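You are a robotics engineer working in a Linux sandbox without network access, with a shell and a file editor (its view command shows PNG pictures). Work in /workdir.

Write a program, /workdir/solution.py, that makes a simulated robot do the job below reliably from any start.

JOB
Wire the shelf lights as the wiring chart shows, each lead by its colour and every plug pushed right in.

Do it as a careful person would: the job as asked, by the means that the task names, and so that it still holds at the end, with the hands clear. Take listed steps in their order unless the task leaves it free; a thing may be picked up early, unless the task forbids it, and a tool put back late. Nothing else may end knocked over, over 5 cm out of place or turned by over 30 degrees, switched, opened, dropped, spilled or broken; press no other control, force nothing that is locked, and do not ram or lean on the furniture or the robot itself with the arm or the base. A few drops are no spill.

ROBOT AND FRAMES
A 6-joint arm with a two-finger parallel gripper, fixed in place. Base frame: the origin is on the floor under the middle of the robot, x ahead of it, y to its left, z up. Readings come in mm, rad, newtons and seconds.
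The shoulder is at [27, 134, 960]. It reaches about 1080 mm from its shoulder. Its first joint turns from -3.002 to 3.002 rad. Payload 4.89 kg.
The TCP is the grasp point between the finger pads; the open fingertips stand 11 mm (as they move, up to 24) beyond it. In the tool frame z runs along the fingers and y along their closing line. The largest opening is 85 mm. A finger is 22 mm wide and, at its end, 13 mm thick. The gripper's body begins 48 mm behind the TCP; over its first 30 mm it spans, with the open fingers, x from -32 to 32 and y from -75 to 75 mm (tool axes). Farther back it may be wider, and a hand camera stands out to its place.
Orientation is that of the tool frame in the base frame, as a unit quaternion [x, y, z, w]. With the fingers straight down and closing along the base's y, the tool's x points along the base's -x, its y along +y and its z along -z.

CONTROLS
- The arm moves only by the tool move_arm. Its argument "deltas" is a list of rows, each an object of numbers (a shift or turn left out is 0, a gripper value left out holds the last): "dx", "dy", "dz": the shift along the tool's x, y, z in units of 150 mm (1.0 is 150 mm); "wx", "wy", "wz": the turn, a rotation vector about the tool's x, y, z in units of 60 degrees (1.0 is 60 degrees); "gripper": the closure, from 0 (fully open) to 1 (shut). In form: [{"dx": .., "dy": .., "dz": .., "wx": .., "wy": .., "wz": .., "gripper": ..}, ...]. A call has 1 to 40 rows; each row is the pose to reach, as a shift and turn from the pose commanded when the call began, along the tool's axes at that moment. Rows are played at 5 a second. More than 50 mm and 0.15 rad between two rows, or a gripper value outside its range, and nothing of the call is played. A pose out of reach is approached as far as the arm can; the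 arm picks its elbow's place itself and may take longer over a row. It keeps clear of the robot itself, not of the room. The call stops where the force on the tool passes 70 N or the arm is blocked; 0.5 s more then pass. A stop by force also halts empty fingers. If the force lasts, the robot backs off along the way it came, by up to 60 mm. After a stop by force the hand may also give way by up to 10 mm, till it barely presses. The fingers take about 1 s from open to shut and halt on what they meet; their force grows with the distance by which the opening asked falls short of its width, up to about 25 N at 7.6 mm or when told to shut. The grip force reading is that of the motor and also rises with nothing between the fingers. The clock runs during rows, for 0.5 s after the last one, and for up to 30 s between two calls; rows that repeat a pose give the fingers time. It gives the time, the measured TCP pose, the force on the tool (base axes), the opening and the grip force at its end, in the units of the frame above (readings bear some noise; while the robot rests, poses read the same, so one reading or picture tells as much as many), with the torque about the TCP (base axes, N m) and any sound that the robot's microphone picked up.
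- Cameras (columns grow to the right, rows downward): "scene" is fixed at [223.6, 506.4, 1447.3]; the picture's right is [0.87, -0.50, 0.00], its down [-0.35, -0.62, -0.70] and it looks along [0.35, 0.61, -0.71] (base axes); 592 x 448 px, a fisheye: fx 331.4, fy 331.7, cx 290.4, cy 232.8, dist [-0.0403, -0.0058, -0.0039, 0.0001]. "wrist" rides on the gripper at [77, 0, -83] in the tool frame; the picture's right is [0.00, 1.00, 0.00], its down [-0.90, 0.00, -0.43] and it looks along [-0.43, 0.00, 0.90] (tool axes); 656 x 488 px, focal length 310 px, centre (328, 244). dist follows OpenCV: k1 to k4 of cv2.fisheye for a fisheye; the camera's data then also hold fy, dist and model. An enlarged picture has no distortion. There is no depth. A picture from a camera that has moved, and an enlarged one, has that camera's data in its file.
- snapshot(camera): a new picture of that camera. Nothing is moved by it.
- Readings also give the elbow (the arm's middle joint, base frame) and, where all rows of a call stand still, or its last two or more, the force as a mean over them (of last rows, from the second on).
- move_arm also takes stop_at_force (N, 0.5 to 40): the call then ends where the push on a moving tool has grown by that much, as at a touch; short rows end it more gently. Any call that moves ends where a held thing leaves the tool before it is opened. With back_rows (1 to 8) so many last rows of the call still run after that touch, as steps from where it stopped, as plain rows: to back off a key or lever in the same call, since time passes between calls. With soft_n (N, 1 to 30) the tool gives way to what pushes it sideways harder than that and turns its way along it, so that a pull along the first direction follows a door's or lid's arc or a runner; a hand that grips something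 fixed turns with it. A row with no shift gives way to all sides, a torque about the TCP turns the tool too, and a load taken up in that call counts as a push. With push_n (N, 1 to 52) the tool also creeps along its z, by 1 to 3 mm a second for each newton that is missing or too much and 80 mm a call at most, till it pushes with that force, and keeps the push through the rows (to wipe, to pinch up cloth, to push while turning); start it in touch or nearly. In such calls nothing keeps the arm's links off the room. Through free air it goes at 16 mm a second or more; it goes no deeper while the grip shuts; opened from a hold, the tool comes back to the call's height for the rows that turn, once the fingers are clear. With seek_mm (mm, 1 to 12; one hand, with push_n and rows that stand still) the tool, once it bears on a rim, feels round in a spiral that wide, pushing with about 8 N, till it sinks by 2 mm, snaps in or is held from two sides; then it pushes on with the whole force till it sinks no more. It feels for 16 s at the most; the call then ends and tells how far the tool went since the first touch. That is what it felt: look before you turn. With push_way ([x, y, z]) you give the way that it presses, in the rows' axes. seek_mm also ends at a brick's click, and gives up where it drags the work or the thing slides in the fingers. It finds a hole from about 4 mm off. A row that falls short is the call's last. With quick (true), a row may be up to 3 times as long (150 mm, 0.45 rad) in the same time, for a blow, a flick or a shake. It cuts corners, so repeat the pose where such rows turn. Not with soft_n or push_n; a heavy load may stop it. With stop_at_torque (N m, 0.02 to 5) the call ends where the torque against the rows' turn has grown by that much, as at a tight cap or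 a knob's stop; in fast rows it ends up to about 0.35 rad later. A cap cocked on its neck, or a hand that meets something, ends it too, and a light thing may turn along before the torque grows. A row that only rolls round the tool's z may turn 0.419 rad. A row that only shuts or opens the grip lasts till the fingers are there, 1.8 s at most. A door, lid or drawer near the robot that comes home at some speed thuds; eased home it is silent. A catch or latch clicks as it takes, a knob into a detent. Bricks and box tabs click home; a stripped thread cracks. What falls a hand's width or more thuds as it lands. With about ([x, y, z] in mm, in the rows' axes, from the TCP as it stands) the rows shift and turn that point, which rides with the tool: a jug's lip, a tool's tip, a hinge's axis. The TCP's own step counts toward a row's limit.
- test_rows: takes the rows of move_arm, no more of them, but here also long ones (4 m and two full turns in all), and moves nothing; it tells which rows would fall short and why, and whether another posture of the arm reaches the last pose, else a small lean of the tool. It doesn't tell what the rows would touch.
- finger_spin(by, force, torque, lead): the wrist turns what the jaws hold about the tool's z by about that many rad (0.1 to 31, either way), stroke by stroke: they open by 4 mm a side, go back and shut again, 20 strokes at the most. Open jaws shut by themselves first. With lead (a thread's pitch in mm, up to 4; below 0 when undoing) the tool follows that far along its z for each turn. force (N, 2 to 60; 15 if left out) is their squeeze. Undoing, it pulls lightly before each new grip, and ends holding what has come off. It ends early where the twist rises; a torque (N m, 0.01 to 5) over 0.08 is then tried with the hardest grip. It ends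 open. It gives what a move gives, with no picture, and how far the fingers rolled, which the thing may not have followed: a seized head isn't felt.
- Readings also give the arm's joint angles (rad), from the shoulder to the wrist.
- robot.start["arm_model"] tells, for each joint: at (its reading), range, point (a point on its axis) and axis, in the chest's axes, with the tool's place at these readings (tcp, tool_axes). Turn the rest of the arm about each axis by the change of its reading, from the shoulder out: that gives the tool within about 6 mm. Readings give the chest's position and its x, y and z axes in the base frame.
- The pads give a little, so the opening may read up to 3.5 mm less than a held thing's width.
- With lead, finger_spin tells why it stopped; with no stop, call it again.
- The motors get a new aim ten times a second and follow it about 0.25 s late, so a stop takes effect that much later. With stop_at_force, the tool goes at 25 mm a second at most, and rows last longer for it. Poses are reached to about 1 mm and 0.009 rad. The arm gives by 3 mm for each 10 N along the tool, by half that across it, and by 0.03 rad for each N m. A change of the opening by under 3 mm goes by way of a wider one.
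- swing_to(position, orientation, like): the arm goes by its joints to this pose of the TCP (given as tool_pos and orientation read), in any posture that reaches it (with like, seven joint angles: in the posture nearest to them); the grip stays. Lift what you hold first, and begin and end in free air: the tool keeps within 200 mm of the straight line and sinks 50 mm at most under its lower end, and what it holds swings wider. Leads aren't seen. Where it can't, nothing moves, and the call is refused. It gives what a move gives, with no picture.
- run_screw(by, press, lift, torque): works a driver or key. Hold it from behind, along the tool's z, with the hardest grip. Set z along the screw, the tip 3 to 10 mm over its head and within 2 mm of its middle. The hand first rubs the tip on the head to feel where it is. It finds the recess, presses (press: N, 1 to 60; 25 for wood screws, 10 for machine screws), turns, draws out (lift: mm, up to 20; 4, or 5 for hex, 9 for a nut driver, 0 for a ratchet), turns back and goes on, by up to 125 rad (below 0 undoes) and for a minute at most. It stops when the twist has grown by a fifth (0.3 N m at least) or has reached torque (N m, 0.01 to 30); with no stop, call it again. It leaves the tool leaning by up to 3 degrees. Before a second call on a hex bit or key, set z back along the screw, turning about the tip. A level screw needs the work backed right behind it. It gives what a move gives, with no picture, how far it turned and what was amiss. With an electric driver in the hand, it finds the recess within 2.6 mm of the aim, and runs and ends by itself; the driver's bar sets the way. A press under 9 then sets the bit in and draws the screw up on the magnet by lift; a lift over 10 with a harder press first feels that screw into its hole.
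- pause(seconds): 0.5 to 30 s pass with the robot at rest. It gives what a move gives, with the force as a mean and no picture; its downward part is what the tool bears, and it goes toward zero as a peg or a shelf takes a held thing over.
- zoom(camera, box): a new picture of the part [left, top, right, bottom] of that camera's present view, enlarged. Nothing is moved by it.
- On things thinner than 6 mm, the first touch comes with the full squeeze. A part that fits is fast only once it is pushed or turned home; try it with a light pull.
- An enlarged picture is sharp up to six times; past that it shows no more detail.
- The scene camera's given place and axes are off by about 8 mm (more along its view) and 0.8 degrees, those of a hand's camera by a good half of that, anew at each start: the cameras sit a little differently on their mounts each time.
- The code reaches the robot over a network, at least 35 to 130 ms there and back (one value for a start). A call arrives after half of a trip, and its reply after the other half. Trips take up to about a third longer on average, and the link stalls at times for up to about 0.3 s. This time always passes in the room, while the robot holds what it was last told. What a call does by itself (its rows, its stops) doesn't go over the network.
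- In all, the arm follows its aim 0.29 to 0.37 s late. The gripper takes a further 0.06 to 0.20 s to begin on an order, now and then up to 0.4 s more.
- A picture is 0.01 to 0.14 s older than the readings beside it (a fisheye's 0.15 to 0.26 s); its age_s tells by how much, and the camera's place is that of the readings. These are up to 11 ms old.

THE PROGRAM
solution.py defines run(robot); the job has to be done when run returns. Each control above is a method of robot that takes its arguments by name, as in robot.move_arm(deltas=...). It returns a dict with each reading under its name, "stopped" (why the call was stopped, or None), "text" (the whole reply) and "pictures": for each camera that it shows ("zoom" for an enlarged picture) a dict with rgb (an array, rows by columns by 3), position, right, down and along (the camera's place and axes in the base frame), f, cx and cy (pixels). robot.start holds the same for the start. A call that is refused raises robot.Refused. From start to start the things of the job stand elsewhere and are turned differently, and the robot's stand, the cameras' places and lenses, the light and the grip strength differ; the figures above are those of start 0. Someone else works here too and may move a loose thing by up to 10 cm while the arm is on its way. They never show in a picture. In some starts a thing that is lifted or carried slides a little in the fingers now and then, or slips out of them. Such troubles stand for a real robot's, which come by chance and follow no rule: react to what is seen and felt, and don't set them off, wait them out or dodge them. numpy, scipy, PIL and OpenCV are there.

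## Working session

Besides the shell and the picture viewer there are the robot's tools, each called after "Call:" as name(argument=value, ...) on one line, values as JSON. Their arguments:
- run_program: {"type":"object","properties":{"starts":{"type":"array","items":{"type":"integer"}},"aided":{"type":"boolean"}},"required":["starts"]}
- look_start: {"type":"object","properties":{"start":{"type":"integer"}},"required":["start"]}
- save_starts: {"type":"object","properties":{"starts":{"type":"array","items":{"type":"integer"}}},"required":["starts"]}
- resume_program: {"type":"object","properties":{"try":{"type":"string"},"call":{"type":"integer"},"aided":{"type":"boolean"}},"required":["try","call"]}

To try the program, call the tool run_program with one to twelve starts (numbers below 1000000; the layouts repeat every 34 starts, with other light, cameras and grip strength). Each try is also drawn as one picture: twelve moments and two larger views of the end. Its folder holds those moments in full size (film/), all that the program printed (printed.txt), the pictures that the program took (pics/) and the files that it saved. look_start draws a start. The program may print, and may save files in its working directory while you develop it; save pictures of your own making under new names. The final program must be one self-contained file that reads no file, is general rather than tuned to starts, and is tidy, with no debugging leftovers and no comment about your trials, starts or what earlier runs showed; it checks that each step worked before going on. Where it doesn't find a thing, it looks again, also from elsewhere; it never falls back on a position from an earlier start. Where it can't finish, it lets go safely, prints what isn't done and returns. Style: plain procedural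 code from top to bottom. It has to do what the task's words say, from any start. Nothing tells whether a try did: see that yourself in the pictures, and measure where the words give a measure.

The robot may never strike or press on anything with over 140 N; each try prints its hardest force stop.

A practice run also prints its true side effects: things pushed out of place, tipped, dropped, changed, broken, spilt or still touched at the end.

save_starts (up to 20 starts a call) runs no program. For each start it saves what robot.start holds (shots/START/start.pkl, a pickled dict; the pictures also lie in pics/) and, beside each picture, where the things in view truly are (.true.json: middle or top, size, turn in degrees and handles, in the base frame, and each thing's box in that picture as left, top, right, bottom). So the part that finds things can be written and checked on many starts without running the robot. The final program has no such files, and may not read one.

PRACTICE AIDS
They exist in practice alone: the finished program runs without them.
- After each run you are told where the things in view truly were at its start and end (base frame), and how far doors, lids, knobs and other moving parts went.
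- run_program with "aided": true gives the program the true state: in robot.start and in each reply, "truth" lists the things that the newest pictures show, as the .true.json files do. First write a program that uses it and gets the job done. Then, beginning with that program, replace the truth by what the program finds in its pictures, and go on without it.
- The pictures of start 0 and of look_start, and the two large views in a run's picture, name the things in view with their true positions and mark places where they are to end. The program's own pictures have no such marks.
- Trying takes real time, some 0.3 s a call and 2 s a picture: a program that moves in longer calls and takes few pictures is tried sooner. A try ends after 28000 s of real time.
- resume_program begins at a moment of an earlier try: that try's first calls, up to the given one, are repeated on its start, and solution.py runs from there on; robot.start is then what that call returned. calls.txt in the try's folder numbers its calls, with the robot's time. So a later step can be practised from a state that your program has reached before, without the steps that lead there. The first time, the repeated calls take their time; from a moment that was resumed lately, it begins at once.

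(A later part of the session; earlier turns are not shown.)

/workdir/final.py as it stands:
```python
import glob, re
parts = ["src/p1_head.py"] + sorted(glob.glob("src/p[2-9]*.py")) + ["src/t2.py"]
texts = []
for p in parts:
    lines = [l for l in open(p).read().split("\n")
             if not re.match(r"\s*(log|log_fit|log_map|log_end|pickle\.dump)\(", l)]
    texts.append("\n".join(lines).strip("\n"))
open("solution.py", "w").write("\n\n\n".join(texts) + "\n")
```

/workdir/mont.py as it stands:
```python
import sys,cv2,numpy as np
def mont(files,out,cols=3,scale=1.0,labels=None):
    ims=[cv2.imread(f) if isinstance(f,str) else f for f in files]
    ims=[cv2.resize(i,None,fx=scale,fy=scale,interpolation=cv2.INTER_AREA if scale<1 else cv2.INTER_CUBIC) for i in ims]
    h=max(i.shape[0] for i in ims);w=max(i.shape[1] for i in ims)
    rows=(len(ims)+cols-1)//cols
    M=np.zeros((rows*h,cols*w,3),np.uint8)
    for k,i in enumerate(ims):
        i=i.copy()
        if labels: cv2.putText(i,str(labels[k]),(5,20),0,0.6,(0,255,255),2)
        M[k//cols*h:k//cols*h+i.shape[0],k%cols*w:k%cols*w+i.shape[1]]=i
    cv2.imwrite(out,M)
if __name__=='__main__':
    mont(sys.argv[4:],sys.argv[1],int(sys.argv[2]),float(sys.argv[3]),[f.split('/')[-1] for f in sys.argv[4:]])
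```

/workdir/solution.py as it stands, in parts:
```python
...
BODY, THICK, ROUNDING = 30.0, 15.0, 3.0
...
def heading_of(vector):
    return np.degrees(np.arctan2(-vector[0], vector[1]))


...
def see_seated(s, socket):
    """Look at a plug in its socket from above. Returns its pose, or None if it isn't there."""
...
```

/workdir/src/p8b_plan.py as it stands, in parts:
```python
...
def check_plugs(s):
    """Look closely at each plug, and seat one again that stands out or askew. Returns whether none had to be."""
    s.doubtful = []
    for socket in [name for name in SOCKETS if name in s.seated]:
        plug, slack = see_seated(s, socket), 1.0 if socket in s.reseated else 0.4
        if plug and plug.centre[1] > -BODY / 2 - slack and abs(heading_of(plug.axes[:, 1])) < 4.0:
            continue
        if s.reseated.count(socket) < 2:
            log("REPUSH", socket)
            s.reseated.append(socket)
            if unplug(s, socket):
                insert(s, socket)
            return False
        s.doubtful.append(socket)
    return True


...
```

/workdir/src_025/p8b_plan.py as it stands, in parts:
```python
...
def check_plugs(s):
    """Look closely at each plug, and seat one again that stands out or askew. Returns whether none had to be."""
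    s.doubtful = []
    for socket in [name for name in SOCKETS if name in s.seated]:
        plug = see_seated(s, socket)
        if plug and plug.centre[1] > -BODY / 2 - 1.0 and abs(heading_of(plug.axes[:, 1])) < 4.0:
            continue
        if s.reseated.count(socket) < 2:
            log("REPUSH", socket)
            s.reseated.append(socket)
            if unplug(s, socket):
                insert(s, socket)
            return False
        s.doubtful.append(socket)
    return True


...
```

Call:
run_program(starts=[1020,1021,1022,1023,1024,1025,1026,1027,1028,1029,1030,1031])

```text
start 1020: the program ran to its end; ended at 723 s after 306 calls; force stops 0; side effects: none; picture: runs/030_start1020/film.png
truly, at the start (base frame, mm): red lead middle [224.0, 592.0, 743.0]; red plug middle [150.0, 699.0, 747.0], turned -3.0 degrees; red plug middle [310.0, 690.0, 747.0], turned -3.0 degrees; black lead middle [500.0, 495.0, 740.0]; black plug middle [479.0, 614.0, 748.0], turned -23.0 degrees; black plug middle [600.0, 561.0, 747.0], turned -23.0 degrees; blue lead middle [-26.0, 542.0, 743.0]; blue plug middle [26.0, 640.0, 747.0], turned 2.0 degrees; yellow lead middle [95.0, 540.0, 743.0]; yellow plug middle [104.0, 639.0, 747.0], turned -29.0 degrees; yellow plug middle [175.0, 600.0, 747.0], turned -29.0 degrees; green lead middle [481.0, 590.0, 743.0]; green plug middle [434.0, 677.0, 747.0], turned 5.0 degrees; green plug middle [514.0, 683.0, 747.0], turned 5.0 degrees
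truly, at the end (base frame, mm): red lead middle [156.0, 648.0, 758.0]; red plug middle [35.0, 733.0, 784.0], turned 0.0 degrees; red plug middle [278.0, 733.0, 784.0], turned 0.0 degrees; black lead middle [211.0, 647.0, 764.0]; black plug middle [103.0, 735.0, 783.0], turned 0.0 degrees; black plug middle [316.0, 735.0, 784.0], turned 0.0 degrees; blue lead middle [273.0, 646.0, 760.0]; blue plug middle [190.0, 732.0, 784.0], turned 0.0 degrees; blue plug middle [354.0, 732.0, 784.0], turned 0.0 degrees; yellow lead middle [423.0, 646.0, 763.0]; yellow plug middle [392.0, 733.0, 784.0], turned 0.0 degrees; yellow plug middle [457.0, 733.0, 784.0], turned 0.0 degrees; green lead middle [586.0, 646.0, 762.0]; green plug middle [553.0, 733.0, 784.0], turned 0.0 degrees; green plug middle [617.0, 733.0, 784.0], turned 0.0 degrees; wiring chart middle [335.0, 990.0, 953.0], turned 2.0 degrees
All five leads are wired as the chart shows, and every plug is right in.

start 1021: the program ran to its end; ended at 769 s after 319 calls; force stops 0; side effects: none; picture: runs/030_start1021/film.png
truly, at the start (base frame, mm): red lead middle [352.0, 492.0, 746.0]; red plug middle [377.0, 524.0, 748.0], turned -82.0 degrees; red plug middle [447.0, 598.0, 747.0], turned -19.0 degrees; black lead middle [761.0, 530.0, 743.0]; black plug middle [670.0, 609.0, 747.0], turned 16.0 degrees; black plug middle [797.0, 645.0, 747.0], turned 16.0 degrees; blue lead middle [2.0, 522.0, 743.0]; blue plug middle [-3.0, 632.0, 747.0], turned -27.0 degrees; blue plug middle [94.0, 582.0, 747.0], turned -27.0 degrees; yellow lead middle [233.0, 459.0, 744.0]; yellow plug middle [154.0, 527.0, 747.0], turned 32.0 degrees; yellow plug middle [205.0, 533.0, 748.0], turned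 53.0 degrees; green lead middle [439.0, 551.0, 743.0]; green plug middle [428.0, 649.0, 747.0], turned -17.0 degrees; green plug middle [505.0, 625.0, 747.0], turned -17.0 degrees
truly, at the end (base frame, mm): red lead middle [207.0, 595.0, 765.0]; red plug middle [85.0, 683.0, 784.0], turned 0.0 degrees; red plug middle [328.0, 683.0, 784.0], turned 0.0 degrees; black lead middle [261.0, 598.0, 762.0]; black plug middle [153.0, 685.0, 784.0], turned 0.0 degrees; black plug middle [366.0, 685.0, 784.0], turned 0.0 degrees; blue lead middle [322.0, 596.0, 760.0]; blue plug middle [240.0, 682.0, 784.0], turned 0.0 degrees; blue plug middle [404.0, 682.0, 784.0], turned 0.0 degrees; yellow lead middle [475.0, 595.0, 763.0]; yellow plug middle [442.0, 682.0, 783.0], turned 0.0 degrees; yellow plug middle [507.0, 683.0, 784.0], turned 0.0 degrees; green lead middle [636.0, 596.0, 763.0]; green plug middle [603.0, 683.0, 784.0], turned 0.0 degrees; green plug middle [667.0, 683.0, 784.0], turned 0.0 degrees; wiring chart middle [390.0, 947.0, 953.0], turned 0.0 degrees
All five leads are wired as the chart shows, and every plug is right in.

start 1022: the program ran to its end; ended at 734 s after 306 calls; force stops 0; side effects: none; picture: runs/030_start1022/film.png
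truly, at the start (base frame, mm): red lead middle [619.0, 124.0, 743.0]; red plug middle [640.0, 251.0, 747.0], turned -47.0 degrees; red plug middle [749.0, 134.0, 747.0], turned -47.0 degrees; black lead middle [723.0, -109.0, 740.0]; black plug middle [757.0, 6.0, 747.0], turned -49.0 degrees; black plug middle [843.0, -94.0, 747.0], turned -49.0 degrees; blue lead middle [367.0, 381.0, 743.0]; blue plug middle [347.0, 489.0, 747.0], turned -20.0 degrees; blue plug middle [451.0, 452.0, 747.0], turned -20.0 degrees; yellow lead middle [456.0, 215.0, 743.0]; yellow plug middle [434.0, 312.0, 747.0], turned -11.0 degrees; yellow plug middle [513.0, 297.0, 747.0], turned -11.0 degrees; green lead middle [581.0, 77.0, 745.0]; green plug middle [608.0, 179.0, 748.0], turned -33.0 degrees; green plug middle [672.0, 111.0, 748.0], turned -44.0 degrees
truly, at the end (base frame, mm): red lead middle [498.0, 348.0, 757.0]; red plug middle [472.0, 493.0, 784.0], turned -45.0 degrees; red plug middle [644.0, 322.0, 784.0], turned -45.0 degrees; black lead middle [537.0, 310.0, 760.0]; black plug middle [522.0, 447.0, 784.0], turned -45.0 degrees; black plug middle [672.0, 296.0, 784.0], turned -45.0 degrees; blue lead middle [578.0, 265.0, 762.0]; blue plug middle [581.0, 384.0, 784.0], turned -45.0 degrees; blue plug middle [698.0, 267.0, 784.0], turned -45.0 degrees; yellow lead middle [686.0, 156.0, 763.0]; yellow plug middle [725.0, 241.0, 784.0], turned -45.0 degrees; yellow plug middle [771.0, 195.0, 784.0], turned -45.0 degrees; green lead middle [800.0, 43.0, 762.0]; green plug middle [838.0, 127.0, 784.0], turned -45.0 degrees; green plug middle [884.0, 82.0, 784.0], turned -45.0 degrees; wiring chart middle [874.0, 464.0, 953.0], turned -45.0 degrees
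All five leads are wired as the chart shows, and every plug is right in.

start 1023: the program ran to its end; ended at 713 s after 304 calls; force stops 0; side effects: none; picture: runs/030_start1023/film.png
truly, at the start (base frame, mm): red lead middle [373.0, 490.0, 743.0]; red plug middle [256.0, 547.0, 747.0], turned 26.0 degrees; red plug middle [400.0, 617.0, 747.0], turned 26.0 degrees; black lead middle [679.0, 448.0, 742.0]; black plug middle [591.0, 531.0, 747.0], turned 14.0 degrees; black plug middle [720.0, 562.0, 747.0], turned 14.0 degrees; blue lead middle [-78.0, 574.0, 743.0]; blue plug middle [-106.0, 681.0, 747.0], turned -15.0 degrees; blue plug middle [0.0, 651.0, 747.0], turned -15.0 degrees; yellow lead middle [166.0, 482.0, 743.0]; yellow plug middle [101.0, 556.0, 747.0], turned 18.0 degrees; yellow plug middle [177.0, 580.0, 747.0], turned 18.0 degrees; green lead middle [516.0, 554.0, 743.0]; green plug middle [451.0, 628.0, 747.0], turned 18.0 degrees; green plug middle [527.0, 653.0, 747.0], turned 18.0 degrees
truly, at the end (base frame, mm): red lead middle [157.0, 597.0, 758.0]; red plug middle [35.0, 682.0, 783.0], turned 0.0 degrees; red plug middle [278.0, 683.0, 784.0], turned 0.0 degrees; black lead middle [211.0, 597.0, 765.0]; black plug middle [103.0, 685.0, 784.0], turned 0.0 degrees; black plug middle [316.0, 685.0, 784.0], turned 0.0 degrees; blue lead middle [273.0, 596.0, 761.0]; blue plug middle [190.0, 682.0, 784.0], turned 0.0 degrees; blue plug middle [354.0, 682.0, 784.0], turned 0.0 degrees; yellow lead middle [425.0, 596.0, 763.0]; yellow plug middle [392.0, 683.0, 784.0], turned 0.0 degrees; yellow plug middle [457.0, 683.0, 784.0], turned 0.0 degrees; green lead middle [586.0, 596.0, 762.0]; green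 plug middle [553.0, 683.0, 784.0], turned 0.0 degrees; green plug middle [617.0, 683.0, 784.0], turned 0.0 degrees; wiring chart middle [340.0, 947.0, 953.0], turned 0.0 degrees
All five leads are wired as the chart shows, and every plug is right in.

start 1024: the program ran to its end; ended at 752 s after 321 calls; force stops 0; side effects: none; picture: runs/030_start1024/film.png
truly, at the start (base frame, mm): red lead middle [352.0, 576.0, 743.0]; red plug middle [291.0, 691.0, 747.0], turned -10.0 degrees; red plug middle [449.0, 663.0, 747.0], turned -10.0 degrees; black lead middle [699.0, 471.0, 735.0]; black plug middle [617.0, 557.0, 748.0], turned 10.0 degrees; black plug middle [747.0, 580.0, 747.0], turned 10.0 degrees; blue lead middle [90.0, 549.0, 743.0]; blue plug middle [97.0, 659.0, 747.0], turned -34.0 degrees; blue plug middle [189.0, 598.0, 747.0], turned -34.0 degrees; yellow lead middle [299.0, 515.0, 744.0]; yellow plug middle [263.0, 607.0, 747.0], turned -2.0 degrees; yellow plug middle [343.0, 605.0, 748.0], turned -3.0 degrees; green lead middle [425.0, 479.0, 739.0]; green plug middle [404.0, 576.0, 747.0], turned -12.0 degrees; green plug middle [483.0, 559.0, 747.0], turned -12.0 degrees
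truly, at the end (base frame, mm): red lead middle [206.0, 647.0, 760.0]; red plug middle [85.0, 732.0, 783.0], turned 0.0 degrees; red plug middle [328.0, 733.0, 784.0], turned 0.0 degrees; black lead middle [261.0, 647.0, 763.0]; black plug middle [153.0, 735.0, 784.0], turned 0.0 degrees; black plug middle [366.0, 735.0, 784.0], turned 0.0 degrees; blue lead middle [323.0, 646.0, 761.0]; blue plug middle [241.0, 732.0, 784.0], turned 1.0 degrees; blue plug middle [404.0, 732.0, 784.0], turned -1.0 degrees; yellow lead middle [475.0, 646.0, 763.0]; yellow plug middle [442.0, 733.0, 784.0], turned 0.0 degrees; yellow plug middle [507.0, 733.0, 784.0], turned 0.0 degrees; green lead middle [637.0, 646.0, 763.0]; green plug middle [603.0, 733.0, 784.0], turned 0.0 degrees; green plug middle [667.0, 733.0, 784.0], turned 0.0 degrees; wiring chart middle [390.0, 997.0, 953.0], turned 0.0 degrees
All five leads are wired as the chart shows, and every plug is right in.

start 1025: the program ran to its end; ended at 731 s after 307 calls; force stops 0; side effects: none; picture: runs/030_start1025/film.png
truly, at the start (base frame, mm): red lead middle [290.0, 465.0, 743.0]; red plug middle [285.0, 593.0, 747.0], turned -35.0 degrees; red plug middle [416.0, 502.0, 747.0], turned -36.0 degrees; black lead middle [711.0, 438.0, 743.0]; black plug middle [654.0, 544.0, 747.0], turned -5.0 degrees; black plug middle [785.0, 533.0, 747.0], turned -5.0 degrees; blue lead middle [13.0, 428.0, 743.0]; blue plug middle [-21.0, 533.0, 747.0], turned -12.0 degrees; blue plug middle [87.0, 510.0, 747.0], turned -12.0 degrees; yellow lead middle [318.0, 392.0, 743.0]; yellow plug middle [260.0, 472.0, 748.0], turned 12.0 degrees; yellow plug middle [336.0, 490.0, 748.0], turned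 13.0 degrees; green lead middle [427.0, 489.0, 743.0]; green plug middle [410.0, 586.0, 747.0], turned -14.0 degrees; green plug middle [488.0, 567.0, 747.0], turned -14.0 degrees; bottle cap middle [-188.0, 540.0, 910.0], turned -105.0 degrees
truly, at the end (base frame, mm): red lead middle [204.0, 548.0, 758.0]; red plug middle [85.0, 633.0, 784.0], turned 0.0 degrees; red plug middle [328.0, 633.0, 784.0], turned 0.0 degrees; black lead middle [260.0, 549.0, 760.0]; black plug middle [153.0, 635.0, 784.0], turned 0.0 degrees; black plug middle [366.0, 635.0, 784.0], turned 0.0 degrees; blue lead middle [321.0, 546.0, 760.0]; blue plug middle [240.0, 632.0, 784.0], turned 0.0 degrees; blue plug middle [404.0, 632.0, 783.0], turned 0.0 degrees; yellow lead middle [475.0, 546.0, 763.0]; yellow plug middle [442.0, 633.0, 784.0], turned 0.0 degrees; yellow plug middle [507.0, 633.0, 784.0], turned 0.0 degrees; green lead middle [633.0, 546.0, 762.0]; green plug middle [603.0, 633.0, 784.0], turned 0.0 degrees; green plug middle [667.0, 632.0, 783.0], turned 0.0 degrees; wiring chart middle [393.0, 890.0, 953.0], turned 1.0 degrees
All five leads are wired as the chart shows, and every plug is right in.

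start 1026: the program ran to its end; ended at 793 s after 323 calls; force stops 0; side effects: none; picture: runs/030_start1026/film.png
truly, at the start (base frame, mm): red lead middle [490.0, 509.0, 743.0]; red plug middle [394.0, 596.0, 747.0], turned 10.0 degrees; red plug middle [551.0, 623.0, 747.0], turned 10.0 degrees; black lead middle [719.0, 462.0, 743.0]; black plug middle [632.0, 545.0, 747.0], turned 13.0 degrees; black plug middle [760.0, 576.0, 747.0], turned 13.0 degrees; blue lead middle [235.0, 429.0, 739.0]; blue plug middle [179.0, 523.0, 747.0], turned 0.0 degrees; blue plug middle [289.0, 524.0, 747.0], turned 1.0 degrees; yellow lead middle [271.0, 533.0, 743.0]; yellow plug middle [249.0, 629.0, 747.0], turned -11.0 degrees; yellow plug middle [327.0, 614.0, 747.0], turned -11.0 degrees; green lead middle [637.0, 543.0, 743.0]; green plug middle [592.0, 631.0, 747.0], turned 3.0 degrees; green plug middle [672.0, 635.0, 747.0], turned 3.0 degrees
truly, at the end (base frame, mm): red lead middle [305.0, 598.0, 758.0]; red plug middle [185.0, 683.0, 784.0], turned 0.0 degrees; red plug middle [428.0, 683.0, 784.0], turned 0.0 degrees; black lead middle [361.0, 597.0, 763.0]; black plug middle [253.0, 685.0, 784.0], turned 1.0 degrees; black plug middle [466.0, 685.0, 784.0], turned 0.0 degrees; blue lead middle [422.0, 595.0, 761.0]; blue plug middle [341.0, 682.0, 783.0], turned 0.0 degrees; blue plug middle [504.0, 682.0, 784.0], turned 0.0 degrees; yellow lead middle [575.0, 596.0, 763.0]; yellow plug middle [542.0, 683.0, 784.0], turned 0.0 degrees; yellow plug middle [607.0, 683.0, 784.0], turned 0.0 degrees; green lead middle [736.0, 596.0, 762.0]; green plug middle [703.0, 683.0, 784.0], turned 0.0 degrees; green plug middle [767.0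, 683.0, 784.0], turned 0.0 degrees; wiring chart middle [490.0, 947.0, 953.0], turned 0.0 degrees
All five leads are wired as the chart shows, and every plug is right in.

start 1027: the program ran to its end; ended at 707 s after 304 calls; force stops 0; side effects: none; picture: runs/030_start1027/film.png
truly, at the start (base frame, mm): red lead middle [329.0, 553.0, 744.0]; red plug middle [240.0, 645.0, 747.0], turned 8.0 degrees; red plug middle [397.0, 666.0, 747.0], turned 4.0 degrees; black lead middle [621.0, 529.0, 743.0]; black plug middle [601.0, 647.0, 747.0], turned -24.0 degrees; black plug middle [722.0, 594.0, 747.0], turned -24.0 degrees; blue lead middle [-56.0, 584.0, 743.0]; blue plug middle [-97.0, 686.0, 747.0], turned -8.0 degrees; blue plug middle [12.0, 670.0, 747.0], turned -8.0 degrees; yellow lead middle [115.0, 531.0, 743.0]; yellow plug middle [110.0, 630.0, 747.0], turned -21.0 degrees; yellow plug middle [185.0, 602.0, 747.0], turned -21.0 degrees; green lead middle [408.0, 562.0, 743.0]; green plug middle [357.0, 646.0, 747.0], turned 7.0 degrees; green plug middle [436.0, 656.0, 747.0], turned 7.0 degrees; bottle cap middle [-238.0, 640.0, 910.0], turned -105.0 degrees
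truly, at the end (base frame, mm): red lead middle [155.0, 648.0, 759.0]; red plug middle [35.0, 733.0, 784.0], turned 0.0 degrees; red plug middle [278.0, 733.0, 784.0], turned 0.0 degrees; black lead middle [211.0, 649.0, 759.0]; black plug middle [103.0, 735.0, 783.0], turned 0.0 degrees; black plug middle [316.0, 735.0, 784.0], turned 0.0 degrees; blue lead middle [273.0, 646.0, 761.0]; blue plug middle [190.0, 732.0, 784.0], turned 0.0 degrees; blue plug middle [354.0, 732.0, 784.0], turned 0.0 degrees; yellow lead middle [425.0, 646.0, 762.0]; yellow plug middle [392.0, 733.0, 784.0], turned 0.0 degrees; yellow plug middle [457.0, 733.0, 784.0], turned 0.0 degrees; green lead middle [584.0, 646.0, 763.0]; green plug middle [553.0, 733.0, 784.0], turned 0.0 degrees; green plug middle [617.0, 733.0, 784.0], turned 0.0 degrees; wiring chart middle [340.0, 997.0, 953.0], turned 0.0 degrees
All five leads are wired as the chart shows, and every plug is right in.

start 1028: the program ran to its end; ended at 699 s after 304 calls; force stops 0; side effects: none; picture: runs/030_start1028/film.png
truly, at the start (base frame, mm): red lead middle [442.0, 643.0, 743.0]; red plug middle [376.0, 754.0, 747.0], turned -7.0 degrees; red plug middle [534.0, 734.0, 747.0], turned -7.0 degrees; black lead middle [644.0, 562.0, 743.0]; black plug middle [543.0, 628.0, 747.0], turned 23.0 degrees; black plug middle [664.0, 681.0, 747.0], turned 24.0 degrees; blue lead middle [-2.0, 574.0, 743.0]; blue plug middle [-15.0, 683.0, 747.0], turned -23.0 degrees; blue plug middle [86.0, 640.0, 747.0], turned -23.0 degrees; yellow lead middle [187.0, 595.0, 743.0]; yellow plug middle [176.0, 693.0, 747.0], turned -17.0 degrees; yellow plug middle [252.0, 670.0, 747.0], turned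 -17.0 degrees; green lead middle [430.0, 584.0, 745.0]; green plug middle [420.0, 683.0, 748.0], turned -18.0 degrees; green plug middle [495.0, 656.0, 748.0], turned -17.0 degrees; bottle cap middle [-188.0, 690.0, 910.0], turned -105.0 degrees
truly, at the end (base frame, mm): red lead middle [207.0, 698.0, 758.0]; red plug middle [85.0, 783.0, 784.0], turned 0.0 degrees; red plug middle [328.0, 783.0, 784.0], turned 0.0 degrees; black lead middle [258.0, 698.0, 763.0]; black plug middle [153.0, 785.0, 784.0], turned 0.0 degrees; black plug middle [366.0, 785.0, 784.0], turned 0.0 degrees; blue lead middle [323.0, 696.0, 760.0]; blue plug middle [240.0, 782.0, 784.0], turned 0.0 degrees; blue plug middle [404.0, 782.0, 784.0], turned 0.0 degrees; yellow lead middle [475.0, 696.0, 763.0]; yellow plug middle [442.0, 783.0, 784.0], turned 0.0 degrees; yellow plug middle [507.0, 783.0, 784.0], turned 0.0 degrees; green lead middle [634.0, 696.0, 763.0]; green plug middle [603.0, 783.0, 784.0], turned 0.0 degrees; green plug middle [667.0, 783.0, 784.0], turned 0.0 degrees; wiring chart middle [390.0, 1047.0, 953.0], turned 0.0 degrees
All five leads are wired as the chart shows, and every plug is right in.

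start 1029: the program ran to its end; ended at 730 s after 304 calls; force stops 0; side effects: none; picture: runs/030_start1029/film.png
truly, at the start (base frame, mm): red lead middle [376.0, 627.0, 743.0]; red plug middle [292.0, 726.0, 747.0], turned 2.0 degrees; red plug middle [452.0, 732.0, 747.0], turned 2.0 degrees; black lead middle [625.0, 552.0, 744.0]; black plug middle [541.0, 640.0, 748.0], turned 11.0 degrees; black plug middle [672.0, 663.0, 747.0], turned 10.0 degrees; blue lead middle [-1.0, 605.0, 743.0]; blue plug middle [-36.0, 710.0, 747.0], turned -11.0 degrees; blue plug middle [72.0, 688.0, 747.0], turned -11.0 degrees; yellow lead middle [215.0, 589.0, 743.0]; yellow plug middle [156.0, 668.0, 747.0], turned 13.0 degrees; yellow plug middle [234.0, 686.0, 747.0], turned 13.0 degrees; green lead middle [557.0, 601.0, 743.0]; green plug middle [503.0, 684.0, 747.0], turned 9.0 degrees; green plug middle [582.0, 697.0, 747.0], turned 9.0 degrees
truly, at the end (base frame, mm): red lead middle [206.0, 698.0, 758.0]; red plug middle [85.0, 783.0, 784.0], turned 0.0 degrees; red plug middle [328.0, 783.0, 784.0], turned 0.0 degrees; black lead middle [261.0, 697.0, 764.0]; black plug middle [153.0, 785.0, 784.0], turned 0.0 degrees; black plug middle [366.0, 785.0, 784.0], turned 0.0 degrees; blue lead middle [323.0, 696.0, 761.0]; blue plug middle [240.0, 782.0, 784.0], turned 0.0 degrees; blue plug middle [404.0, 782.0, 784.0], turned 0.0 degrees; yellow lead middle [475.0, 696.0, 763.0]; yellow plug middle [442.0, 783.0, 784.0], turned 0.0 degrees; yellow plug middle [507.0, 783.0, 784.0], turned 0.0 degrees; green lead middle [637.0, 695.0, 764.0]; green plug middle [603.0, 783.0, 784.0], turned 0.0 degrees; green plug middle [667.0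, 783.0, 784.0], turned 0.0 degrees; wiring chart middle [397.0, 1035.0, 953.0], turned 0.0 degrees
All five leads are wired as the chart shows, and every plug is right in.

start 1030: the program ran to its end; ended at 717 s after 307 calls; force stops 0; side effects: none; picture: runs/030_start1030/film.png
truly, at the start (base frame, mm): red lead middle [379.0, 527.0, 743.0]; red plug middle [327.0, 647.0, 747.0], turned -14.0 degrees; red plug middle [482.0, 606.0, 747.0], turned -14.0 degrees; black lead middle [763.0, 470.0, 743.0]; black plug middle [706.0, 576.0, 747.0], turned -5.0 degrees; black plug middle [838.0, 564.0, 747.0], turned -5.0 degrees; blue lead middle [91.0, 477.0, 743.0]; yellow lead middle [326.0, 470.0, 744.0]; yellow plug middle [287.0, 572.0, 747.0], turned 4.0 degrees; yellow plug middle [384.0, 547.0, 748.0], turned -9.0 degrees; green lead middle [636.0, 561.0, 743.0]; green plug middle [599.0, 653.0, 747.0], turned -1.0 degrees; green plug middle [679.0, 651.0, 747.0], turned -1.0 degrees
truly, at the end (base frame, mm): red lead middle [256.0, 598.0, 758.0]; red plug middle [135.0, 683.0, 784.0], turned 0.0 degrees; red plug middle [378.0, 683.0, 784.0], turned 0.0 degrees; black lead middle [311.0, 597.0, 763.0]; black plug middle [203.0, 685.0, 784.0], turned 0.0 degrees; black plug middle [416.0, 685.0, 784.0], turned 0.0 degrees; blue lead middle [371.0, 596.0, 761.0]; blue plug middle [290.0, 682.0, 784.0], turned 0.0 degrees; blue plug middle [454.0, 682.0, 784.0], turned 0.0 degrees; yellow lead middle [529.0, 596.0, 763.0]; yellow plug middle [492.0, 683.0, 784.0], turned 0.0 degrees; yellow plug middle [558.0, 682.0, 784.0], turned 3.0 degrees; green lead middle [684.0, 596.0, 763.0]; green plug middle [653.0,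 683.0, 784.0], turned 0.0 degrees; green plug middle [717.0, 683.0, 784.0], turned 0.0 degrees; wiring chart middle [430.0, 939.0, 953.0], turned 0.0 degrees
All five leads are wired as the chart shows, and every plug is right in.

start 1031: the program ran to its end; ended at 754 s after 324 calls; force stops 0; side effects: none; picture: runs/030_start1031/film.png
truly, at the start (base frame, mm): red lead middle [649.0, 250.0, 743.0]; red plug middle [648.0, 380.0, 747.0], turned -38.0 degrees; red plug middle [775.0, 282.0, 747.0], turned -38.0 degrees; black lead middle [878.0, -25.0, 743.0]; black plug middle [898.0, 94.0, 747.0], turned -42.0 degrees; black plug middle [995.0, 5.0, 747.0], turned -42.0 degrees; blue lead middle [384.0, 515.0, 743.0]; blue plug middle [435.0, 613.0, 747.0], turned -58.0 degrees; blue plug middle [494.0, 520.0, 747.0], turned -58.0 degrees; yellow lead middle [489.0, 340.0, 743.0]; yellow plug middle [496.0, 439.0, 747.0], turned -28.0 degrees; yellow plug middle [567.0, 402.0, 747.0], turned -28.0 degrees; green lead middle [752.0, 104.0, 743.0]; green plug middle [765.0, 202.0, 747.0], turned -31.0 degrees; green plug middle [833.0, 160.0, 747.0], turned -31.0 degrees
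truly, at the end (base frame, mm): red lead middle [568.0, 419.0, 758.0]; red plug middle [543.0, 564.0, 784.0], turned -45.0 degrees; red plug middle [715.0, 392.0, 784.0], turned -45.0 degrees; black lead middle [607.0, 379.0, 763.0]; black plug middle [592.0, 518.0, 784.0], turned -45.0 degrees; black plug middle [743.0, 367.0, 784.0], turned -45.0 degrees; blue lead middle [649.0, 335.0, 761.0]; blue plug middle [652.0, 454.0, 784.0], turned -45.0 degrees; blue plug middle [768.0, 339.0, 784.0], turned -45.0 degrees; yellow lead middle [756.0, 228.0, 762.0]; yellow plug middle [795.0, 312.0, 783.0], turned -45.0 degrees; yellow plug middle [841.0, 266.0, 784.0], turned -45.0 degrees; green lead middle [872.0, 113.0, 763.0]; green plug middle [909.0, 198.0, 784.0], turned -45.0 degrees; green plug middle [954.0, 152.0, 784.0], turned -44.0 degrees; wiring chart middle [942.0, 528.0, 953.0], turned -44.0 degrees
All five leads are wired as the chart shows, and every plug is right in.
```

```bash
cd /workdir && python - <<'EOF'
import glob
from mont import mont
fs=sorted(glob.glob('runs/030_start1030/pics/*_zoom.png'))[-13:]
mont(fs[3:],'v/a.jpg',5,0.5,[f[-12:-4] for f in fs[3:]])
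import cv2
cv2.imwrite('v/b.jpg',cv2.imread(fs[0+1]))
print(fs)
EOF
python - <<'EOF'
import glob,re,numpy as np
O=[]
for f in sorted(glob.glob('/workdir/runs/02[0-9]_*/log.txt')+glob.glob('/workdir/runs/01[78]_*/log.txt')):
    for l in open(f):
        m=re.match(r'  seated (.*?) \d+ c=.* hd=(\S+) .* off \[\s*(\S+)\s+(\S+)',l)
        if m: O.append((abs(float(m[2])),float(m[3]),float(m[4]),m[1],f[14:-8]))
O.sort()
print(len(O)); [print(o) for o in O[-12:]]; print(np.percentile([o[0] for o in O],[50,75,95,99]))
EOF
```

```text
['runs/030_start1030/pics/322_zoom.png', 'runs/030_start1030/pics/324_zoom.png', 'runs/030_start1030/pics/326_zoom.png', 'runs/030_start1030/pics/328_zoom.png', 'runs/030_start1030/pics/330_zoom.png', 'runs/030_start1030/pics/332_zoom.png', 'runs/030_start1030/pics/334_zoom.png', 'runs/030_start1030/pics/336_zoom.png', 'runs/030_start1030/pics/338_zoom.png', 'runs/030_start1030/pics/341_zoom.png', 'runs/030_start1030/pics/343_zoom.png', 'runs/030_start1030/pics/345_zoom.png', 'runs/030_start1030/pics/347_zoom.png']
861
(0.6, -0.12, 0.05, 'sign IN', '017_start19')
(0.6, -0.06, 0.4, 'sensor OUT', '027_start706')
(0.6, 0.43, 0.3, 'driver LIGHTS', '017_start16')
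(0.7, -0.37, 0.4, 'bar B IN', '027_start687')
(0.7, -0.11, 0.61, 'sign IN', '022_start307')
(0.7, 0.31, 0.37, 'sensor OUT', '026_start613')
(0.8, -0.56, 0.16, 'driver SENSOR', '017_start16')
(0.9, 0.28, 0.58, 'driver SENSOR', '022_start307')
(2.9, -1.11, -1.71, 'sign IN', '022_start307')
(2.9, -0.86, -1.71, 'sign IN', '022_start307')
(4.3, -1.17, -0.2, 'driver SIGN', '022_start307')
(4.3, -1.15, -0.2, 'driver SIGN', '022_start307')
[0.1  0.2  0.4  0.64]
```

View /workdir/v/a.jpg

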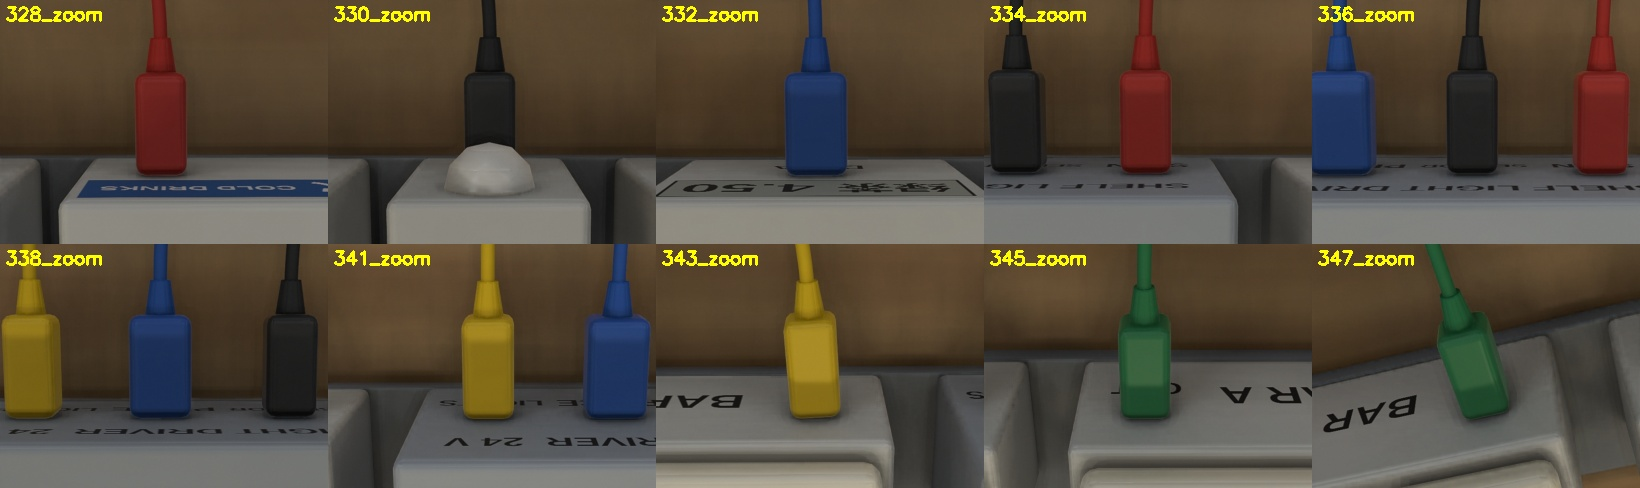

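```bash
cd /workdir && python - <<'EOF'
p='src/p8b_plan.py'
t=open(p).read()
old="""        plug, slack = see_seated(s, socket), 1.0 if socket in s.reseated else 0.4
        if plug and plug.centre[1] > -BODY / 2 - slack and abs(heading_of(plug.axes[:, 1])) < 4.0:
"""
new="""        plug = see_seated(s, socket)
        gap, skew = (1.0, 4.0) if socket in s.reseated else (0.4, 2.0)
        if plug and plug.centre[1] > -BODY / 2 - gap and abs(heading_of(plug.axes[:, 1])) < skew:
"""
assert old in t
open(p,'w').write(t.replace(old,new))
EOF
python final.py && python -m py_compile solution.py && diff solution_030.py solution.py; cp solution.py solution_031.py; md5sum solution.py
```

```text
1232,1233c1232,1234
<         plug, slack = see_seated(s, socket), 1.0 if socket in s.reseated else 0.4
<         if plug and plug.centre[1] > -BODY / 2 - slack and abs(heading_of(plug.axes[:, 1])) < 4.0:
---
>         plug = see_seated(s, socket)
>         gap, skew = (1.0, 4.0) if socket in s.reseated else (0.4, 2.0)
>         if plug and plug.centre[1] > -BODY / 2 - gap and abs(heading_of(plug.axes[:, 1])) < skew:
b9d1bac5a64b51b1fff79c7f41c8eb4a  solution.py
```

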